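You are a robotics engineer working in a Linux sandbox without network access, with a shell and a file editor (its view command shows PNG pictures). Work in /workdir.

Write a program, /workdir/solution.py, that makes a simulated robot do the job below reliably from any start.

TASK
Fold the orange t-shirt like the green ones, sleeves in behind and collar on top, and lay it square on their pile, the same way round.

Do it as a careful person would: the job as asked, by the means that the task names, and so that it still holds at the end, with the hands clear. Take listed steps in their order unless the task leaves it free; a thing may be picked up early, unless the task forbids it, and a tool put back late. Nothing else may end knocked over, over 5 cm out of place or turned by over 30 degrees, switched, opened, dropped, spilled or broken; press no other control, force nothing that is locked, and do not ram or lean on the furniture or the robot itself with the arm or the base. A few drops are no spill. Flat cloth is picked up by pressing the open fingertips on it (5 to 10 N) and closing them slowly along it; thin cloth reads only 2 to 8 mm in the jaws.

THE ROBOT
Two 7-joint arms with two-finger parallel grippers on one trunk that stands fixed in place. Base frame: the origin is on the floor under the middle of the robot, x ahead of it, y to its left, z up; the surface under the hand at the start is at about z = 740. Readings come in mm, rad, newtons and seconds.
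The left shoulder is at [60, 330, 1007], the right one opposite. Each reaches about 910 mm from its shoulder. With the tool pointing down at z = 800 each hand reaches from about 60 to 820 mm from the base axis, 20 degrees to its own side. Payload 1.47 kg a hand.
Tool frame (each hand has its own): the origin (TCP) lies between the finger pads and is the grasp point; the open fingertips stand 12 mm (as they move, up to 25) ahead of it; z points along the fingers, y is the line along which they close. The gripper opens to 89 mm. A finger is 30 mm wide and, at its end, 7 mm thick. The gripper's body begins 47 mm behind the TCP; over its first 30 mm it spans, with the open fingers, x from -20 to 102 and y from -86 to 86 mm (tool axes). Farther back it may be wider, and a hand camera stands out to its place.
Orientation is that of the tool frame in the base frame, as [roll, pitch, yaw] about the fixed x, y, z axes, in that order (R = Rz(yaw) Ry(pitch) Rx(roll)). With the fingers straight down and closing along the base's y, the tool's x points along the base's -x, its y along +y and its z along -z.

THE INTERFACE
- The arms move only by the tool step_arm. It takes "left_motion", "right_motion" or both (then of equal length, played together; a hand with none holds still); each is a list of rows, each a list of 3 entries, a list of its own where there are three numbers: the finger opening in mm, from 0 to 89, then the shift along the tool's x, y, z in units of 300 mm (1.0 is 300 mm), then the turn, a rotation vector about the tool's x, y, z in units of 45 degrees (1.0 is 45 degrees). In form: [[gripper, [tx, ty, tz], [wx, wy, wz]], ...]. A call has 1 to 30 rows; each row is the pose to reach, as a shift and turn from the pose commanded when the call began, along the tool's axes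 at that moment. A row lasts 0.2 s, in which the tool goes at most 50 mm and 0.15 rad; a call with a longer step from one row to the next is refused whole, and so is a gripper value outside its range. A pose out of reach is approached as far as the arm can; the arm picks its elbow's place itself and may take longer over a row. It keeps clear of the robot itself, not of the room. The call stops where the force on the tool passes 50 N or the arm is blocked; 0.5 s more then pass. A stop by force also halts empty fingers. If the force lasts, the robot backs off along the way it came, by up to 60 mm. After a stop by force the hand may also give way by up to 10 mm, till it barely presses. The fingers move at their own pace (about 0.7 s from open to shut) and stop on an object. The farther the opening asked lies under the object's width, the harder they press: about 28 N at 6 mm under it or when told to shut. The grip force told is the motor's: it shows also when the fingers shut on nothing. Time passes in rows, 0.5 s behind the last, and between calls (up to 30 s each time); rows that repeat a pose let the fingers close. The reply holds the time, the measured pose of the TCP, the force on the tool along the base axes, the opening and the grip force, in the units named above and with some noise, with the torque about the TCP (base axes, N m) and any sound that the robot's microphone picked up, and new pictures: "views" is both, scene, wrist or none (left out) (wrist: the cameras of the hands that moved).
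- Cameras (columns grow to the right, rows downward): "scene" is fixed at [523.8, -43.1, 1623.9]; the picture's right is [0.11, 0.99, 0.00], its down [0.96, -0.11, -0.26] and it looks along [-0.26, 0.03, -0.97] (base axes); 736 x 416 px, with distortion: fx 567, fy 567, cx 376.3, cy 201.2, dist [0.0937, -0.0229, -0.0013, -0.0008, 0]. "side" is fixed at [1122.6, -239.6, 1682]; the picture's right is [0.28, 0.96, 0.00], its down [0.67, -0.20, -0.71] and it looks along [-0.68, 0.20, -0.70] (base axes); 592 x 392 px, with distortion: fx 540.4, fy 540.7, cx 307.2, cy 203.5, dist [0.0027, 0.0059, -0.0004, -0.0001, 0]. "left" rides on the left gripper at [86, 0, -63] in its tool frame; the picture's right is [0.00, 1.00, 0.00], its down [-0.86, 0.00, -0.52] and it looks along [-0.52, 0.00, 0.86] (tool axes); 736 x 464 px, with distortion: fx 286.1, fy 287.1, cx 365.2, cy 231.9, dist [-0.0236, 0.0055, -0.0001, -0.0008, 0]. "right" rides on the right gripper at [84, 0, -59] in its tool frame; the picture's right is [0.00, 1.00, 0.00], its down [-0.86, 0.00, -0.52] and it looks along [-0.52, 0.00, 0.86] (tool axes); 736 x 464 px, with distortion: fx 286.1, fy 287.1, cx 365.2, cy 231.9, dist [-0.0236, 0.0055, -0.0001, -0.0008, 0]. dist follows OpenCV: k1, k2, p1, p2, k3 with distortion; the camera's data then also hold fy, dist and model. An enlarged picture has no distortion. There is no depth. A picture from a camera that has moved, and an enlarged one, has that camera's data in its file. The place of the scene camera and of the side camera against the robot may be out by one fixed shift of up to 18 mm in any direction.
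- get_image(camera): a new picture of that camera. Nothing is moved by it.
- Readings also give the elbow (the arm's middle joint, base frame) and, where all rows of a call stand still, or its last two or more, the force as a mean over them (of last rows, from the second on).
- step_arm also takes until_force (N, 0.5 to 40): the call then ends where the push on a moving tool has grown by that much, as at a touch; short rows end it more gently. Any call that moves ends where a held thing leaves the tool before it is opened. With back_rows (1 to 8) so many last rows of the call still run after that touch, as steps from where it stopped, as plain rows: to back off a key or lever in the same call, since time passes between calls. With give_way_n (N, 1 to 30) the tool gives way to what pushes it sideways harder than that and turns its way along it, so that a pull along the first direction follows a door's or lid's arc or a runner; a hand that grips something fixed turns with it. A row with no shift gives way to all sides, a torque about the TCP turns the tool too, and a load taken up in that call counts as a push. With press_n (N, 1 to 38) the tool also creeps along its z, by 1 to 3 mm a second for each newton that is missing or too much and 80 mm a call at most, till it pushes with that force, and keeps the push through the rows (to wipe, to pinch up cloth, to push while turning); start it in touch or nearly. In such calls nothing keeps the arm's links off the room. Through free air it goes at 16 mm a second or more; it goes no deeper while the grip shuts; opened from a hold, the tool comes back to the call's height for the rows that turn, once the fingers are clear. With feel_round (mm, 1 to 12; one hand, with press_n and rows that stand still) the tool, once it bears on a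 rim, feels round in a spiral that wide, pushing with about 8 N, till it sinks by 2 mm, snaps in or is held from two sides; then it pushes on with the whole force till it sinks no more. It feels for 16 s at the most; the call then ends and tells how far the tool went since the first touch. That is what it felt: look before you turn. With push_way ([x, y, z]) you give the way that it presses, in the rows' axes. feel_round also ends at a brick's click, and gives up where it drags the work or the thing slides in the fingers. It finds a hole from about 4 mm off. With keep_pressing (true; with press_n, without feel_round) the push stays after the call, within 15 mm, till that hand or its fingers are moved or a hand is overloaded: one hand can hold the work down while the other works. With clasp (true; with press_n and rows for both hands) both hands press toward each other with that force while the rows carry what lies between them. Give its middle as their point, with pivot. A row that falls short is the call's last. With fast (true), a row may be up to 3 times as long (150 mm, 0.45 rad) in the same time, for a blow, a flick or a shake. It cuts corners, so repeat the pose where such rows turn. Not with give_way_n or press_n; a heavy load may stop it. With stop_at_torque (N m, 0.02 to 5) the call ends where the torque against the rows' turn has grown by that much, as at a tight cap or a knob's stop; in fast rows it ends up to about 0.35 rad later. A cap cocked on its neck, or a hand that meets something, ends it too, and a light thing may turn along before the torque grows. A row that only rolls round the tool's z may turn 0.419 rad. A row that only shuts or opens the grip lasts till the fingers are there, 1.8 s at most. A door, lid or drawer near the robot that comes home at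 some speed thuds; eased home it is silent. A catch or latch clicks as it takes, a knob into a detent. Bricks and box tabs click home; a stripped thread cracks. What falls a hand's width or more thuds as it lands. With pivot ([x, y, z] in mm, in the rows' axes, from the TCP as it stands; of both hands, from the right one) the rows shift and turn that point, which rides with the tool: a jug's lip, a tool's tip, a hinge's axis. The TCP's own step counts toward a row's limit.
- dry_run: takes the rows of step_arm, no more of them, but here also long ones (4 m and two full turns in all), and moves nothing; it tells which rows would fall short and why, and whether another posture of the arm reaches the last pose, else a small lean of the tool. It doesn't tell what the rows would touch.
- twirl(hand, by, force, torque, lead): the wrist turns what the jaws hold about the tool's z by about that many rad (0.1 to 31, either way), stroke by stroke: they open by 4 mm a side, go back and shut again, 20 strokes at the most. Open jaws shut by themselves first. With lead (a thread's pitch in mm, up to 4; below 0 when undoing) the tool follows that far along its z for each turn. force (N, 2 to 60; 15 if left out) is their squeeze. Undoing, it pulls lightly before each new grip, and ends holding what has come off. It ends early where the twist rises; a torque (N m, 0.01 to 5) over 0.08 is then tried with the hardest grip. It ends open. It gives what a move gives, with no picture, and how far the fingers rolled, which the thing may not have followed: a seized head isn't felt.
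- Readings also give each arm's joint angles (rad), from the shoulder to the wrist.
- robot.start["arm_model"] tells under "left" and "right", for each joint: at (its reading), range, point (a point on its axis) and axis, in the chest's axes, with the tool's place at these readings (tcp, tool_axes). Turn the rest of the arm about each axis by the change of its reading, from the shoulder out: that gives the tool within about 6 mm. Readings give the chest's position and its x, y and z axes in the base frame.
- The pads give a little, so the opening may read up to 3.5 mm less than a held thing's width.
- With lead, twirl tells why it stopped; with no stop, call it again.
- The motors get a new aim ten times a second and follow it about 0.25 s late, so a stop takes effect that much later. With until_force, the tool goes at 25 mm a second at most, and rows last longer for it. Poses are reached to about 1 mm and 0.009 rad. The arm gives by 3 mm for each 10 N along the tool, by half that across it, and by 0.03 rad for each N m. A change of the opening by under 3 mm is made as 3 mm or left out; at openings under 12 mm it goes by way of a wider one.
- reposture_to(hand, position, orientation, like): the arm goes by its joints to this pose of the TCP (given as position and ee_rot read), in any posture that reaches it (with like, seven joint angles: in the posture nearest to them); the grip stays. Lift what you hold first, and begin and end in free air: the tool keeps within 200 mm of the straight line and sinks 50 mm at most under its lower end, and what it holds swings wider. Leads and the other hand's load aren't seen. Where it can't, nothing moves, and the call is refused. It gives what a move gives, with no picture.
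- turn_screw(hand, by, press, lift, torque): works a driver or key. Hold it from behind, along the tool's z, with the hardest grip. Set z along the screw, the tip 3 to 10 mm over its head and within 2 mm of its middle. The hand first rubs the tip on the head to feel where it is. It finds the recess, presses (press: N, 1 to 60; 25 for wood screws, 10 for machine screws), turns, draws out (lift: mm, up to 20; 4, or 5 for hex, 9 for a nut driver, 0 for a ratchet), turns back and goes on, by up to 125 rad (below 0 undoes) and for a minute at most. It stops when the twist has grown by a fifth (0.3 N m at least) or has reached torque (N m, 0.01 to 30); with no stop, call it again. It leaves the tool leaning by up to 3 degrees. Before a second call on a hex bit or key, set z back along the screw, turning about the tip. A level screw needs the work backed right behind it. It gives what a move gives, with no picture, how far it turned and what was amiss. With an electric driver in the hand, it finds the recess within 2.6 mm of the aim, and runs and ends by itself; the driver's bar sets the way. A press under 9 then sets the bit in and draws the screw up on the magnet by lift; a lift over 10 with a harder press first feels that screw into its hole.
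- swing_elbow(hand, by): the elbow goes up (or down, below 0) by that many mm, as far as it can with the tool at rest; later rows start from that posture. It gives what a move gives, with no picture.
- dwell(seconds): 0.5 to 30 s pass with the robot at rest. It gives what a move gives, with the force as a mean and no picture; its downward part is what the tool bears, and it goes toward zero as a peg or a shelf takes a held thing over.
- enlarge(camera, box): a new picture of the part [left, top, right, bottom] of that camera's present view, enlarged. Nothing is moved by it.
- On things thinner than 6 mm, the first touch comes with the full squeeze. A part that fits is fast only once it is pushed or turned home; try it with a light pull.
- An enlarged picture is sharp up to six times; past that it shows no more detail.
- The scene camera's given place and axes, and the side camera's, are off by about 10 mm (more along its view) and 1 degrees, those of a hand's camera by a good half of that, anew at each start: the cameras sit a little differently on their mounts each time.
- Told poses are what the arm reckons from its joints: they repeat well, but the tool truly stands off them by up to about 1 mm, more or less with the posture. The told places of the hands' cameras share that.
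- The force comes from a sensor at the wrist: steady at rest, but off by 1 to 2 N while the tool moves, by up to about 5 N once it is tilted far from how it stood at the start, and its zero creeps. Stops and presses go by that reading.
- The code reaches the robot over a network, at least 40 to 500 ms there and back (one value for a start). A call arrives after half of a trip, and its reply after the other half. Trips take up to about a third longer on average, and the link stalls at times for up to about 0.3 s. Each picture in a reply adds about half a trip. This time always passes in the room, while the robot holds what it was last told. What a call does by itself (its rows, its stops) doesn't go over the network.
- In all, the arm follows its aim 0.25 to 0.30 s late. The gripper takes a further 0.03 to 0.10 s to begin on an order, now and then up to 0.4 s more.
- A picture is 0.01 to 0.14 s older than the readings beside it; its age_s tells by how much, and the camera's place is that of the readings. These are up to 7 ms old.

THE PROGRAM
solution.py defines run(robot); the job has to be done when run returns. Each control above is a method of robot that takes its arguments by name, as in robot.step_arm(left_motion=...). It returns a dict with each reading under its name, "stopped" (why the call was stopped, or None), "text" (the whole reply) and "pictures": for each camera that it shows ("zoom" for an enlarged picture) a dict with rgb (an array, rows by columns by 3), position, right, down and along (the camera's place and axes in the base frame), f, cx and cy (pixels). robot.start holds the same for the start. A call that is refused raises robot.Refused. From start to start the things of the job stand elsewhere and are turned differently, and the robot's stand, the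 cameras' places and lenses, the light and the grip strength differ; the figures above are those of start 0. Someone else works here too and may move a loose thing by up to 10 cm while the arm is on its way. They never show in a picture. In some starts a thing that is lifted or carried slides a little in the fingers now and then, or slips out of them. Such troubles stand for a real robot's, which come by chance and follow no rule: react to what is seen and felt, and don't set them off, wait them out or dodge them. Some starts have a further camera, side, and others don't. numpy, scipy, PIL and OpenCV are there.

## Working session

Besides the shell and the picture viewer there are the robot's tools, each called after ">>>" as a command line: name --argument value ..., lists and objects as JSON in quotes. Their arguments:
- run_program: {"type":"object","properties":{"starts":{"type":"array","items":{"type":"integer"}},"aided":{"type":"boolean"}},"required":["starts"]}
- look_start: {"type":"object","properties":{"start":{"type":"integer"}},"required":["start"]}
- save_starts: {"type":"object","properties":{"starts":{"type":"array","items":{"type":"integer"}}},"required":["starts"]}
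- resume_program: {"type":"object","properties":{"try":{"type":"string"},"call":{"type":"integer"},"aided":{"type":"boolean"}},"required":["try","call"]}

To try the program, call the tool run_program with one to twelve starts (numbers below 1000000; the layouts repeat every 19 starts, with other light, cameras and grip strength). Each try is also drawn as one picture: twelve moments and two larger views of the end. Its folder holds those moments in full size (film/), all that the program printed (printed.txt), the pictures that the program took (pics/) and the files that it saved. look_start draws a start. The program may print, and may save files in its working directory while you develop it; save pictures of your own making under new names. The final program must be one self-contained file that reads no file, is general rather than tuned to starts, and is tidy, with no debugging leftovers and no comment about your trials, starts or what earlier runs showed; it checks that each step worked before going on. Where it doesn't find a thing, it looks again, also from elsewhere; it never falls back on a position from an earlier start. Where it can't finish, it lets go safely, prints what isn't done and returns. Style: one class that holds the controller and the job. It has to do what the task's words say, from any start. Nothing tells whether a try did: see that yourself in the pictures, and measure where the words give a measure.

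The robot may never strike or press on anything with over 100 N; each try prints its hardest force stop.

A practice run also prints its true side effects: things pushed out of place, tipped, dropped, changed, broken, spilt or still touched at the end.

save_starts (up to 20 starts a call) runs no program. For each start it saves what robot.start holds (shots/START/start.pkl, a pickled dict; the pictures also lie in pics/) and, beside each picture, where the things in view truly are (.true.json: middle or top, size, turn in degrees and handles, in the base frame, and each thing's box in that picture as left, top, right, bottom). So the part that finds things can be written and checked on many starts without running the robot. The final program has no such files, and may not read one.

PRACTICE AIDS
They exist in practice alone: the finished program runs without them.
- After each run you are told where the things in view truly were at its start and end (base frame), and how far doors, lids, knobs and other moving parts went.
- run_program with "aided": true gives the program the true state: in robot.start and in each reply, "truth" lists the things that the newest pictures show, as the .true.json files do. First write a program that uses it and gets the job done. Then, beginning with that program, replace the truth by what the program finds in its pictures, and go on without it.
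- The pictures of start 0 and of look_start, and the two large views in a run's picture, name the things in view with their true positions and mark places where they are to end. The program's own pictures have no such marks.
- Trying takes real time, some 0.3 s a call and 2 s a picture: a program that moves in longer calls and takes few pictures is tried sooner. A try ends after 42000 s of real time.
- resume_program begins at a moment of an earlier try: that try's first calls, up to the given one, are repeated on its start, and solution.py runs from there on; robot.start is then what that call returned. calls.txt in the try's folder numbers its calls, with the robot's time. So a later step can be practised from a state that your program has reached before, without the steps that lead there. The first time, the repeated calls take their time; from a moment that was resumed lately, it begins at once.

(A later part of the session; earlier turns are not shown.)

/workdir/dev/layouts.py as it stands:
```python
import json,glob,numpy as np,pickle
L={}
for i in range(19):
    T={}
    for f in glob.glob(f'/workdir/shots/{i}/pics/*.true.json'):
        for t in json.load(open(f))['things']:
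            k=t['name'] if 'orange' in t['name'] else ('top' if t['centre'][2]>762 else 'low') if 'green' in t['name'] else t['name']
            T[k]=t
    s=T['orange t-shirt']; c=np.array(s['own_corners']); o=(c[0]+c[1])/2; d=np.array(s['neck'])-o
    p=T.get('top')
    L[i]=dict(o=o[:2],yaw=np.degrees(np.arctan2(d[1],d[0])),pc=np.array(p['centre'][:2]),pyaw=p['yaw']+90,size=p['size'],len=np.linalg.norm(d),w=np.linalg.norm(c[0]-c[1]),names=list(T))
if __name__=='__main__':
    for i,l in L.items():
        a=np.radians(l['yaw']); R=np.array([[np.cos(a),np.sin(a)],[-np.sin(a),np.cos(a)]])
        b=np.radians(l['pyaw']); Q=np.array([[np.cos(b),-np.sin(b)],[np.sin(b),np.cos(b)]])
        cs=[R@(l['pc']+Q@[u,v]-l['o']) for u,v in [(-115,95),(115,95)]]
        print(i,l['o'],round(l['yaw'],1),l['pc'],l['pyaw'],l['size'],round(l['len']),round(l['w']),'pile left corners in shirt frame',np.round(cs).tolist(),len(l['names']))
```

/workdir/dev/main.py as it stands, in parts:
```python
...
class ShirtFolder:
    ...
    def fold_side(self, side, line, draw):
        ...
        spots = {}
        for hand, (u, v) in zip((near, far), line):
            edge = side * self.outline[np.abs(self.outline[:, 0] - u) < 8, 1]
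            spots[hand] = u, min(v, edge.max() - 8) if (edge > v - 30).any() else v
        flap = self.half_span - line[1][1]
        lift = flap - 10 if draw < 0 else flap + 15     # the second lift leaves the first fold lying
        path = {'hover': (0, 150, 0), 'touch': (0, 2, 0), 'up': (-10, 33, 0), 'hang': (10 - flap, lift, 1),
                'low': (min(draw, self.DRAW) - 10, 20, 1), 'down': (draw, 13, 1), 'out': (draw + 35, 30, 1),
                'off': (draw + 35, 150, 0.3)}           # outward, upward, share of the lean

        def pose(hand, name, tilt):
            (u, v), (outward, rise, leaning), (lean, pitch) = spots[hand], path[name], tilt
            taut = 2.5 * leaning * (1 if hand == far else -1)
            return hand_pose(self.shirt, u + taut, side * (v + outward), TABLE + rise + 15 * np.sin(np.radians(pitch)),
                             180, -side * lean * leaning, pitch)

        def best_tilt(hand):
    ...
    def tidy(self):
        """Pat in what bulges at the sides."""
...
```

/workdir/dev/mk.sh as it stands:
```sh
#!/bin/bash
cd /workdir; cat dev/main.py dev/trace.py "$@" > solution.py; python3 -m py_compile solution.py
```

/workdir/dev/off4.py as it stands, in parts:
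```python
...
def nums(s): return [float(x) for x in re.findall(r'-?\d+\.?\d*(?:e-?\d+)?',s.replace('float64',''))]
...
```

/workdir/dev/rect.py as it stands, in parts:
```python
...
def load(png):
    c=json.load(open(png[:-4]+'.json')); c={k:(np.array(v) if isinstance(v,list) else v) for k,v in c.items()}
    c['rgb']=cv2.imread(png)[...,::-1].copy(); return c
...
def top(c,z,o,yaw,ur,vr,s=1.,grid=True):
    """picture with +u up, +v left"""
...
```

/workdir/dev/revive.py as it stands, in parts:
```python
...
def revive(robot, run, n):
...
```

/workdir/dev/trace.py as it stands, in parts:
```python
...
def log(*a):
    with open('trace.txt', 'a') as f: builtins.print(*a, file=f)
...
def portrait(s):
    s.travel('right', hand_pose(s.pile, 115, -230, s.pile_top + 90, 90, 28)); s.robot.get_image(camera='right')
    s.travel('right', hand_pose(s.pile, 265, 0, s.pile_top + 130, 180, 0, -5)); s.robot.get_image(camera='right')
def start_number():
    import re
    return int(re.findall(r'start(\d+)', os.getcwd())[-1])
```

View /workdir/viz/a.png

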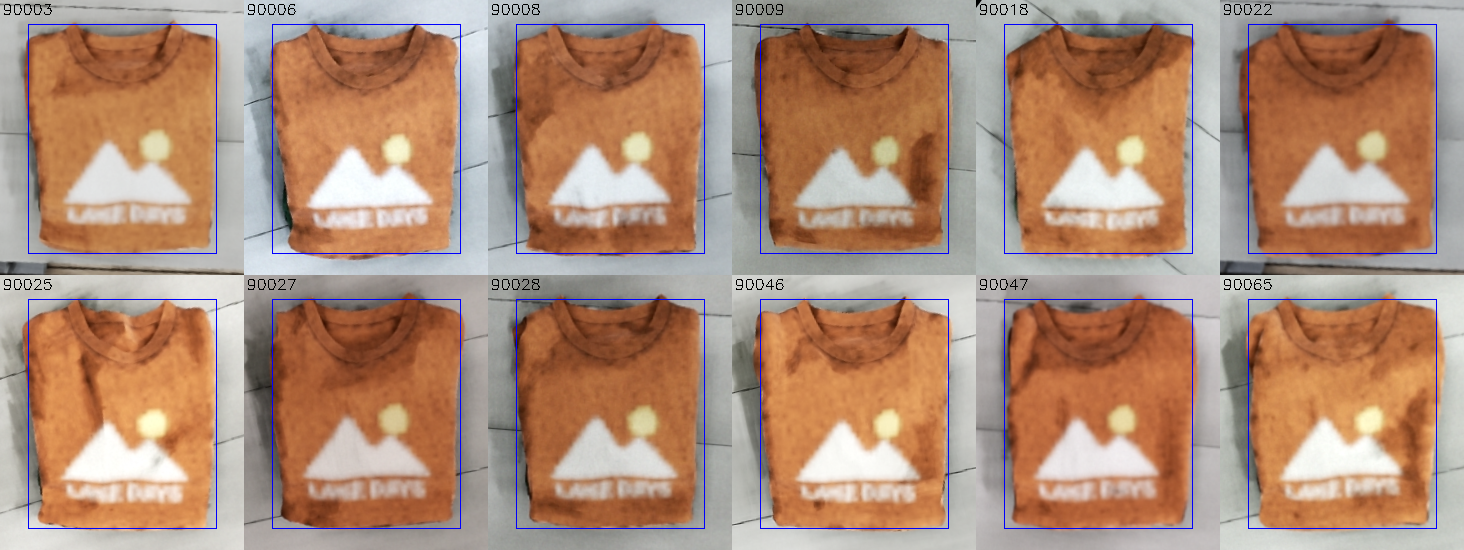

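```bash
cd /workdir; cp dev/main.py solution.py; for s in 90009 90028 90047; do echo "#### $s"; grep -n -B9 -A8 'FAILED move' runs/033_start$s/trace.txt | head -40 | cut -c1-260; done
```

```text
#### 90009
30-   28 step_a t=46.5 real=61 | l [ 286 -121  770] F[0 0 2] w36.4 g0 q[ 0.9  0.4  0.3  2.1 -0.5  0.6  1.7] | r [670 -46 767] F[0 2 5] w36.1 g1 q[ 0.3  1.   0.2  1.2 -0.2  1.   0.4]
31-   29 step_a t=55.2 real=276 | l [ 287 -121  770] F[0 0 6] w3.6 g7 q[ 0.9  0.4  0.3  2.1 -0.5  0.6  1.7] | r [672 -46 767] F[-1  0  7] w4.5 g5 q[ 0.3  1.   0.2  1.2 -0.2  1.   0.4]
32-== pinch 3.6 4.5
33-   30 step_a t=58.7 real=356 | l [256  31 952] F[1 0 0] w3.1 g6 q[ 0.8 -0.   0.3  2.1 -0.2  1.5  1.4] | r [644 102 945] F[-1  0  0] w4.5 g5 q[0.2 0.9 0.6 1.  0.2 1.1 0.3]
34-   31 step_a t=62.8 real=449 | l [ 294 -175  777] F[1 0 0] w3.1 g7 q[ 1.   0.9  0.3  1.3 -0.4  1.4  1.7] | r [ 683 -104  774] F[-1  0  1] w4.5 g5 q[-0.2  1.   0.5  1.3  0.2  0.9 -0.2]
35-   32 step_a t=64.0 real=470 | l [ 294 -174  778] F[1 0 0] w20.4 g0 q[ 1.   0.9  0.3  1.3 -0.4  1.4  1.7] | r [ 683 -104  774] F[0 0 1] w20.4 g0 q[-0.2  1.   0.5  1.3  0.2  0.9 -0.2]
36-   33 step_a t=66.1 real=490 | l [ 300 -210  794] F[1 0 0] w20.4 g0 q[ 0.9  1.1  0.7  1.  -0.8  1.7  1.7] | r [ 690 -139  791] F[0 0 1] w20.4 g0 q[-0.2  1.   0.5  1.3  0.2  1.  -0.2]
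37-   34 step_a t=67.6 real=491 | l [ 300 -205  883] F[1 0 0] w20.4 g0 q[ 0.6  0.8  0.9  1.4 -0.8  1.5  1.8] | r [ 686 -132  884] F[0 0 0] w20.4 g0 q[-0.   0.7  0.4  1.3  0.   1.1  0.1]
38-     !! 34 left hand out of reach, approached as far as the arm can: row 3 (row 3: the arm would meet the other arm; short by 4.0 mm and 0.017 rad)
39:== FAILED move 34
40-   35 step_a t=68.5 real=492 | l [ 300 -205  883] F[0 0 0] w20.4 g0 q[ 0.6  0.8  0.9  1.4 -0.8  1.5  1.8] | r [ 686 -132  884] F[0 0 0] w20.4 g0 q[-0.   0.7  0.4  1.3  0.   1.1  0. ]
41-     !! 35 left hand out of reach, approached as far as the arm can: row 1 (row 1: the arm would meet the other arm; short by 24.0 mm and 0.0 rad)
42:== FAILED move 35
43-   36 step_a t=69.6 real=493 | l [ 300 -205  883] F[1 0 0] w20.4 g0 q[ 0.6  0.8  0.9  1.4 -0.8  1.5  1.8] | r [ 687 -132  929] F[0 0 0] w20.4 g0 q[-0.   0.7  0.4  1.2  0.   1.2  0.1]
44-   37 step_a t=70.6 real=493 | l [ 313 -204  893] F[0 0 0] w20.4 g0 q[ 0.6  0.8  0.9  1.3 -0.8  1.5  1.8] | r [ 687 -132  930] F[0 0 0] w20.4 g0 q[-0.   0.7  0.4  1.2  0.   1.2  0.1]
45-     !! 37 left hand out of reach, approached as far as the arm can: row 1 (row 1: the arm would meet the other arm; short by 21.0 mm and 0.0 rad)
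46:== FAILED move 37
47-   38 step_a t=72.1 real=494 | l [ 313 -204  893] F[0 0 0] w88.8 g0 q[ 0.6  0.8  0.9  1.3 -0.8  1.5  1.8] | r [ 687 -132  930] F[0 0 0] w88.8 g0 q[-0.   0.7  0.4  1.2  0.   1.2  0.1]
48-   39 repost t=76.3 real=497 | l [ 400  430 1045] F[0 0 0] w88.8 g0 q[-0.6 -0.4  0.2  2.2  0.1  1.3 -1.2] | r [ 687 -132  930] F[0 0 0] w88.8 g0 q[-0.   0.7  0.4  1.2  0.   1.2  0.1]
49-   40 repost t=78.9 real=498 | l [ 400  430 1045] F[0 0 0] w88.8 g0 q[-0.6 -0.4  0.2  2.2  0.1  1.3 -1.2] | r [ 464 -152 1143] F[0 0 0] w88.8 g0 q[-0.  -0.2  0.2  1.8  0.3  1.5 -1.4]
50-   42 repost t=82.3 real=501 | l [ 400  430 1045] F[0 0 0] w88.8 g0 q[-0.6 -0.4  0.2  2.2  0.1  1.3 -1.2] | r [ 405  -77 1144] F[0 0 0] w88.8 g0 q[ 0.3 -0.4  0.3  2.  -0.1  1.3  0.7]
51-== register (array([263. , -94. ,  10.6]), np.float64(1.0))
52-== shirt [263. -94.  11.] 166/-87 167/-87 258/-87 170/-86 u -3..450 own 2,165|1,-16|339,66|349,249 neck [433.   2.] top 759
53-== tilt left (35, 0)
54-== tilt right (35, 0)
#### 90028
29-   26 step_a t=42.4 real=52 | l [ 285 -120  769] F[0 1 6] w36.0 g0 q[ 0.9  0.4  0.3  2.1 -0.5  0.6  1.7] | r [668 -48 767] F[ 0  0 -1] w36.0 g0 q[ 0.3  1.   0.3  1.2 -0.2  1.   0.4]
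30-   27 step_a t=50.3 real=246 | l [ 286 -120  770] F[0 0 7] w4.7 g6 q[ 0.9  0.4  0.3  2.1 -0.5  0.6  1.7] | r [670 -48 767] F[-1  0  8] w4.3 g4 q[ 0.3  1.   0.3  1.2 -0.2  1.   0.4]
31-== pinch 4.7 4.3
32-   28 step_a t=53.8 real=319 | l [256  32 952] F[0 0 0] w4.0 g5 q[ 0.8 -0.1  0.4  2.1 -0.2  1.5  1.4] | r [643  99 944] F[-1  0  0] w4.0 g4 q[0.2 0.9 0.6 1.1 0.2 1.1 0.3]
33-   29 step_a t=58.0 real=414 | l [ 294 -174  777] F[0 0 0] w4.3 g5 q[ 1.   0.9  0.3  1.3 -0.4  1.4  1.7] | r [ 679 -106  772] F[-1  0  0] w4.0 g3 q[-0.2  1.   0.5  1.4  0.2  0.9 -0.2]
34-   30 step_a t=59.1 real=437 | l [ 294 -174  777] F[0 0 0] w20.5 g0 q[ 1.   0.9  0.3  1.3 -0.4  1.4  1.7] | r [ 679 -106  772] F[0 0 0] w20.2 g0 q[-0.2  1.   0.5  1.4  0.2  0.9 -0.2]
35-   31 step_a t=61.2 real=466 | l [ 299 -210  795] F[0 0 0] w20.5 g0 q[ 0.9  1.1  0.8  1.  -0.9  1.7  1.8] | r [ 688 -140  791] F[0 0 0] w20.2 g0 q[-0.3  1.   0.6  1.3  0.2  1.  -0.2]
36-   32 step_a t=63.5 real=467 | l [ 299 -204  889] F[0 0 0] w20.5 g0 q[ 0.6  0.8  1.   1.4 -0.8  1.5  1.8] | r [ 683 -132  913] F[0 0 0] w20.2 g0 q[-0.   0.7  0.4  1.2 -0.1  1.2  0.2]
37-     !! 32 left hand out of reach, approached as far as the arm can: row 4 (row 4: the arm would meet the other arm; short by 28.0 mm and 0.07 rad)
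38:== FAILED move 32
39-   33 step_a t=64.4 real=468 | l [ 299 -204  890] F[0 0 0] w20.5 g0 q[ 0.6  0.8  1.   1.4 -0.8  1.5  1.8] | r [ 683 -131  914] F[0 0 0] w20.2 g0 q[-0.   0.7  0.4  1.2 -0.1  1.2  0.2]
40-     !! 33 left hand out of reach, approached as far as the arm can: row 1 (row 1: the arm would meet the other arm; short by 19.0 mm and 0.0 rad)
41:== FAILED move 33
42-   34 step_a t=65.4 real=468 | l [ 303 -204  893] F[ 0 -1  0] w20.5 g0 q[ 0.6  0.8  1.   1.4 -0.8  1.5  1.8] | r [ 683 -131  914] F[0 0 0] w20.2 g0 q[-0.   0.7  0.4  1.2 -0.1  1.2  0.2]
43-     !! 34 left hand out of reach, approached as far as the arm can: row 1 (row 1: the arm would meet the other arm; short by 32.0 mm and 0.0 rad)
44:== FAILED move 34
45-   35 step_a t=67.7 real=470 | l [ 303 -204  892] F[0 0 0] w88.9 g0 q[ 0.6  0.8  1.   1.4 -0.8  1.5  1.8] | r [ 683 -131  914] F[0 0 0] w88.9 g0 q[-0.   0.7  0.4  1.2 -0.1  1.2  0.2]
46-   36 repost t=71.9 real=473 | l [ 400  430 1045] F[0 0 0] w88.9 g0 q[-0.6 -0.4  0.2  2.2  0.1  1.3 -1.2] | r [ 683 -131  914] F[0 0 0] w88.9 g0 q[-0.   0.7  0.4  1.2 -0.1  1.2  0.2]
47-   37 repost t=74.5 real=474 | l [ 400  430 1045] F[0 0 0] w88.9 g0 q[-0.6 -0.4  0.2  2.2  0.1  1.3 -1.2] | r [ 463 -153 1142] F[0 0 0] w88.9 g0 q[-0.  -0.2  0.2  1.8  0.3  1.5 -1.4]
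48-   39 repost t=78.0 real=477 | l [ 400  430 1045] F[0 0 0] w88.9 g0 q[-0.6 -0.4  0.2  2.2  0.1  1.3 -1.2] | r [ 405  -75 1143] F[0 0 0] w88.9 g0 q[ 0.3 -0.4  0.3  2.  -0.1  1.3  0.7]
49-== register (array([259.2, -98.4,  10.4]), np.float64(1.0))
50-== shirt [259. -98.  10.] 166/-86 166/-85 259/-86 170/-85 u -2..447 own 2,166|4,-16|347,70|347,253 neck [434.   4.] top 758
51-== tilt left (35, 0)
52-== tilt right (35, 0)
#### 90047
30-   28 step_a t=48.5 real=55 | l [ 285 -119  769] F[0 0 1] w35.5 g0 q[ 0.9  0.4  0.3  2.1 -0.5  0.6  1.7] | r [668 -45 769] F[-1  1  0] w35.5 g0 q[ 0.3  1.   0.3  1.2 -0.3  1.   0.4]
31-   29 step_a t=56.5 real=261 | l [ 287 -120  769] F[0 1 7] w4.0 g7 q[ 0.9  0.4  0.3  2.1 -0.5  0.6  1.7] | r [670 -44 767] F[0 0 6] w4.3 g8 q[ 0.3  1.   0.3  1.2 -0.3  1.   0.4]
32-== pinch 4.0 4.3
33-   30 step_a t=59.9 real=338 | l [256  32 951] F[1 0 0] w4.0 g7 q[ 0.8 -0.1  0.3  2.1 -0.2  1.5  1.4] | r [644 101 944] F[-1  0  0] w4.0 g8 q[0.2 0.9 0.6 1.  0.1 1.1 0.3]
34-   31 step_a t=64.2 real=436 | l [ 294 -174  777] F[0 0 0] w4.0 g6 q[ 1.   0.9  0.3  1.3 -0.4  1.4  1.6] | r [ 682 -102  772] F[-1  1  0] w4.0 g7 q[-0.2  1.   0.5  1.3  0.2  0.9 -0.2]
35-   32 step_a t=65.4 real=458 | l [ 294 -174  778] F[0 0 0] w19.9 g0 q[ 1.   0.9  0.3  1.3 -0.4  1.4  1.6] | r [ 681 -102  772] F[0 0 0] w19.9 g0 q[-0.2  1.   0.5  1.3  0.2  0.9 -0.2]
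36-   33 step_a t=67.7 real=482 | l [ 300 -209  794] F[-1  0  0] w19.9 g0 q[ 0.9  1.1  0.8  1.  -0.8  1.7  1.8] | r [ 688 -137  791] F[-1  1  0] w19.9 g0 q[-0.3  1.   0.6  1.3  0.2  1.  -0.2]
37-   34 step_a t=70.2 real=484 | l [ 300 -203  884] F[0 0 0] w19.9 g0 q[ 0.6  0.8  1.   1.4 -0.8  1.5  1.8] | r [ 685 -129  914] F[0 0 0] w19.9 g0 q[-0.   0.7  0.4  1.2 -0.1  1.2  0.2]
38-     !! 34 left hand out of reach, approached as far as the arm can: row 4 (row 4: the arm would meet the other arm; short by 33.0 mm and 0.087 rad)
39:== FAILED move 34
40-   35 step_a t=71.2 real=485 | l [ 300 -203  884] F[0 0 0] w19.9 g0 q[ 0.6  0.8  1.   1.4 -0.8  1.5  1.8] | r [ 685 -129  913] F[0 0 0] w19.9 g0 q[-0.   0.7  0.4  1.2 -0.1  1.2  0.2]
41-     !! 35 left hand out of reach, approached as far as the arm can: row 1 (row 1: the arm would meet the other arm; short by 23.0 mm and 0.0 rad)
42:== FAILED move 35
43-   36 step_a t=72.3 real=485 | l [ 304 -204  888] F[0 0 0] w19.9 g0 q[ 0.6  0.8  0.9  1.3 -0.8  1.5  1.8] | r [ 685 -129  913] F[0 0 0] w19.9 g0 q[-0.   0.7  0.4  1.2 -0.1  1.2  0.2]
44-     !! 36 left hand out of reach, approached as far as the arm can: row 1 (row 1: the arm would meet the other arm; short by 32.0 mm and 0.0 rad)
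45:== FAILED move 36
46-   37 step_a t=74.7 real=487 | l [ 304 -204  888] F[0 0 0] w88.8 g0 q[ 0.6  0.8  0.9  1.3 -0.8  1.5  1.8] | r [ 685 -129  914] F[0 0 0] w88.8 g0 q[-0.   0.7  0.4  1.2 -0.1  1.2  0.2]
47-   38 repost t=79.0 real=490 | l [ 400  430 1045] F[0 0 0] w88.8 g0 q[-0.6 -0.4  0.2  2.2  0.1  1.3 -1.2] | r [ 685 -129  914] F[0 0 0] w88.8 g0 q[-0.   0.7  0.4  1.2 -0.1  1.2  0.2]
48-   39 repost t=81.8 real=492 | l [ 400  430 1045] F[0 0 0] w88.8 g0 q[-0.6 -0.4  0.2  2.2  0.1  1.3 -1.2] | r [ 463 -151 1143] F[0 0 0] w88.8 g0 q[-0.  -0.2  0.2  1.8  0.3  1.5 -1.4]
49-   41 repost t=85.5 real=495 | l [ 400  430 1045] F[0 0 0] w88.8 g0 q[-0.6 -0.4  0.2  2.2  0.1  1.3 -1.2] | r [ 405  -76 1143] F[0 0 0] w88.8 g0 q[ 0.3 -0.4  0.3  2.  -0.1  1.3  0.7]
50-== register (array([262.6, -96.8,  10.9]), np.float64(1.0))
51-== shirt [263. -97.  11.] 166/-86 166/-85 259/-84 172/-81 u -3..448 own 3,166|1,-18|335,60|348,250 neck [433.  -2.] top 763
52-== tilt left (35, 0)
53-== tilt right (35, 0)
```

```bash
cd /workdir/dev; python3 - <<'E'
s=open('main.py').read()
a="'off': (draw + 35, 150, 0.3)}"; assert a in s
open('main.py','w').write(s.replace(a,"'off': (draw - 45, 150, 0.3)}"))
E
cat > t13.py <<'E'
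def run(robot):
    s = revive(robot, '029', start_number())
    try: s.tidy(); log('== ok')
    except RuntimeError as e: log('== stop', e)
    portrait(s)
E
./mk.sh dev/revive.py dev/t13.py
```

```text
(no output)
```

>>> resume_program --try "029_start80009" --call 72 --aided true

```text
start 80009: the program ran to its end; ended at 227 s after 29 calls; force stops 0; side effects: none; picture: runs/034_start80009/film.png
truly, at the start (base frame, mm): orange t-shirt middle [495.0, -47.0, 742.0], its own corners (two of the hem, then the upper outer ends) [[257.0, 111.0, 742.0], [270.0, -222.0, 742.0], [620.0, -294.0, 743.0], [600.0, 210.0, 743.0]], the middle of its top edge [698.0, -39.0, 742.0], 100% lying open; folded green t-shirt middle [347.0, -464.0, 771.0], turned -89.0 degrees; folded green t-shirt middle [357.0, -460.0, 750.0], turned -92.0 degrees
truly, at the end (base frame, mm): orange t-shirt middle [336.0, -464.0, 796.0], its own corners (two of the hem, then the upper outer ends) [[423.0, -436.0, 783.0], [409.0, -554.0, 792.0], [401.0, -436.0, 802.0], [394.0, -484.0, 786.0]], the middle of its top edge [450.0, -455.0, 783.0], 28% lying open; folded green t-shirt middle [347.0, -464.0, 771.0], turned -89.0 degrees; folded green t-shirt middle [357.0, -460.0, 750.0], turned -92.0 degrees
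```

```bash
cd /workdir/dev; d=$(ls -d ../runs/* | tail -1); echo $d; grep '^==' $d/trace.txt | cut -c1-200; cat > pats2.py <<'E'
from off4 import *
import cv2
from layouts import L
d=sorted(glob.glob('/workdir/runs/*_start*'))[-1]
p=nums([l for l in open(d+'/trace.txt') if l.startswith('   pile ')][-1]); pile=np.array(p[:3]); l=L[int(d.split('start')[-1])%19]
C=[rect.load(f) for f in sorted(glob.glob(d+'/pics/*_right.png'))]; t=[]
for c in C:
    if np.linalg.norm(c['position'][:2]-l['pc'])<45 and c['position'][2]>1050:
        b=rect.top(c,799,pile[:2],pile[2],(-25,250),(-125,125),1,grid=False); cv2.rectangle(b,(125-94,250-226),(125+94,250+3),(255,0,0),1); t.append(b)
a=np.hstack(t[-7:]); b=np.hstack([c['rgb'][...,::-1] for c in C[-2:]]); w=max(a.shape[1],b.shape[1]); pad=lambda i:np.pad(i,((0,0),(0,w-i.shape[1]),(0,0)))
cv2.imwrite('/workdir/viz/a.png',np.vstack([pad(a),pad(b)]))
E
python3 pats2.py
```

```text
../runs/034_start80009
== END  84/-82 90/-94 95/-105 102/-110 103/-93 100/-87 u -3..223 own 189,28|175,-108|166,29|157,-21 neck [214.  10.] top 816
== pat 1 116 197 False
== END  85/-83 88/-95 91/-105 91/-110 95/-96 94/-88 u -4..225 own 188,27|175,-108|166,28|157,-21 neck [214.   7.] top 818
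== pat -1 99 158 False
== END  84/-84 88/-93 91/-96 90/-110 94/-88 94/-87 u -3..224 own 188,27|165,-117|166,28|157,-21 neck [214.   7.] top 818
== pat -1 121 154 True
== END  84/-83 88/-93 91/-98 90/-101 94/-82 94/-86 u -3..224 own 188,27|169,-90|166,28|157,-20 neck [214.   7.] top 819
== ok
```

View /workdir/viz/a.png

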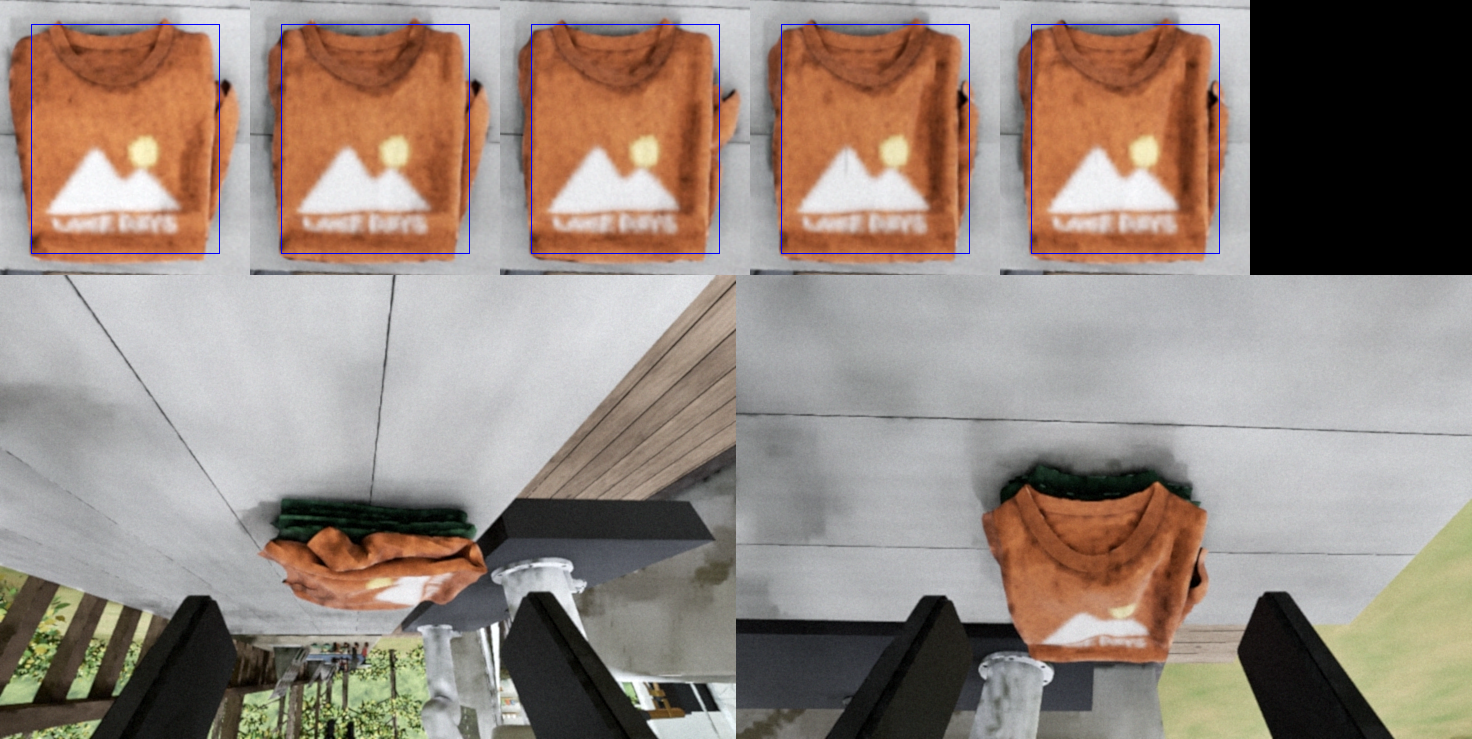

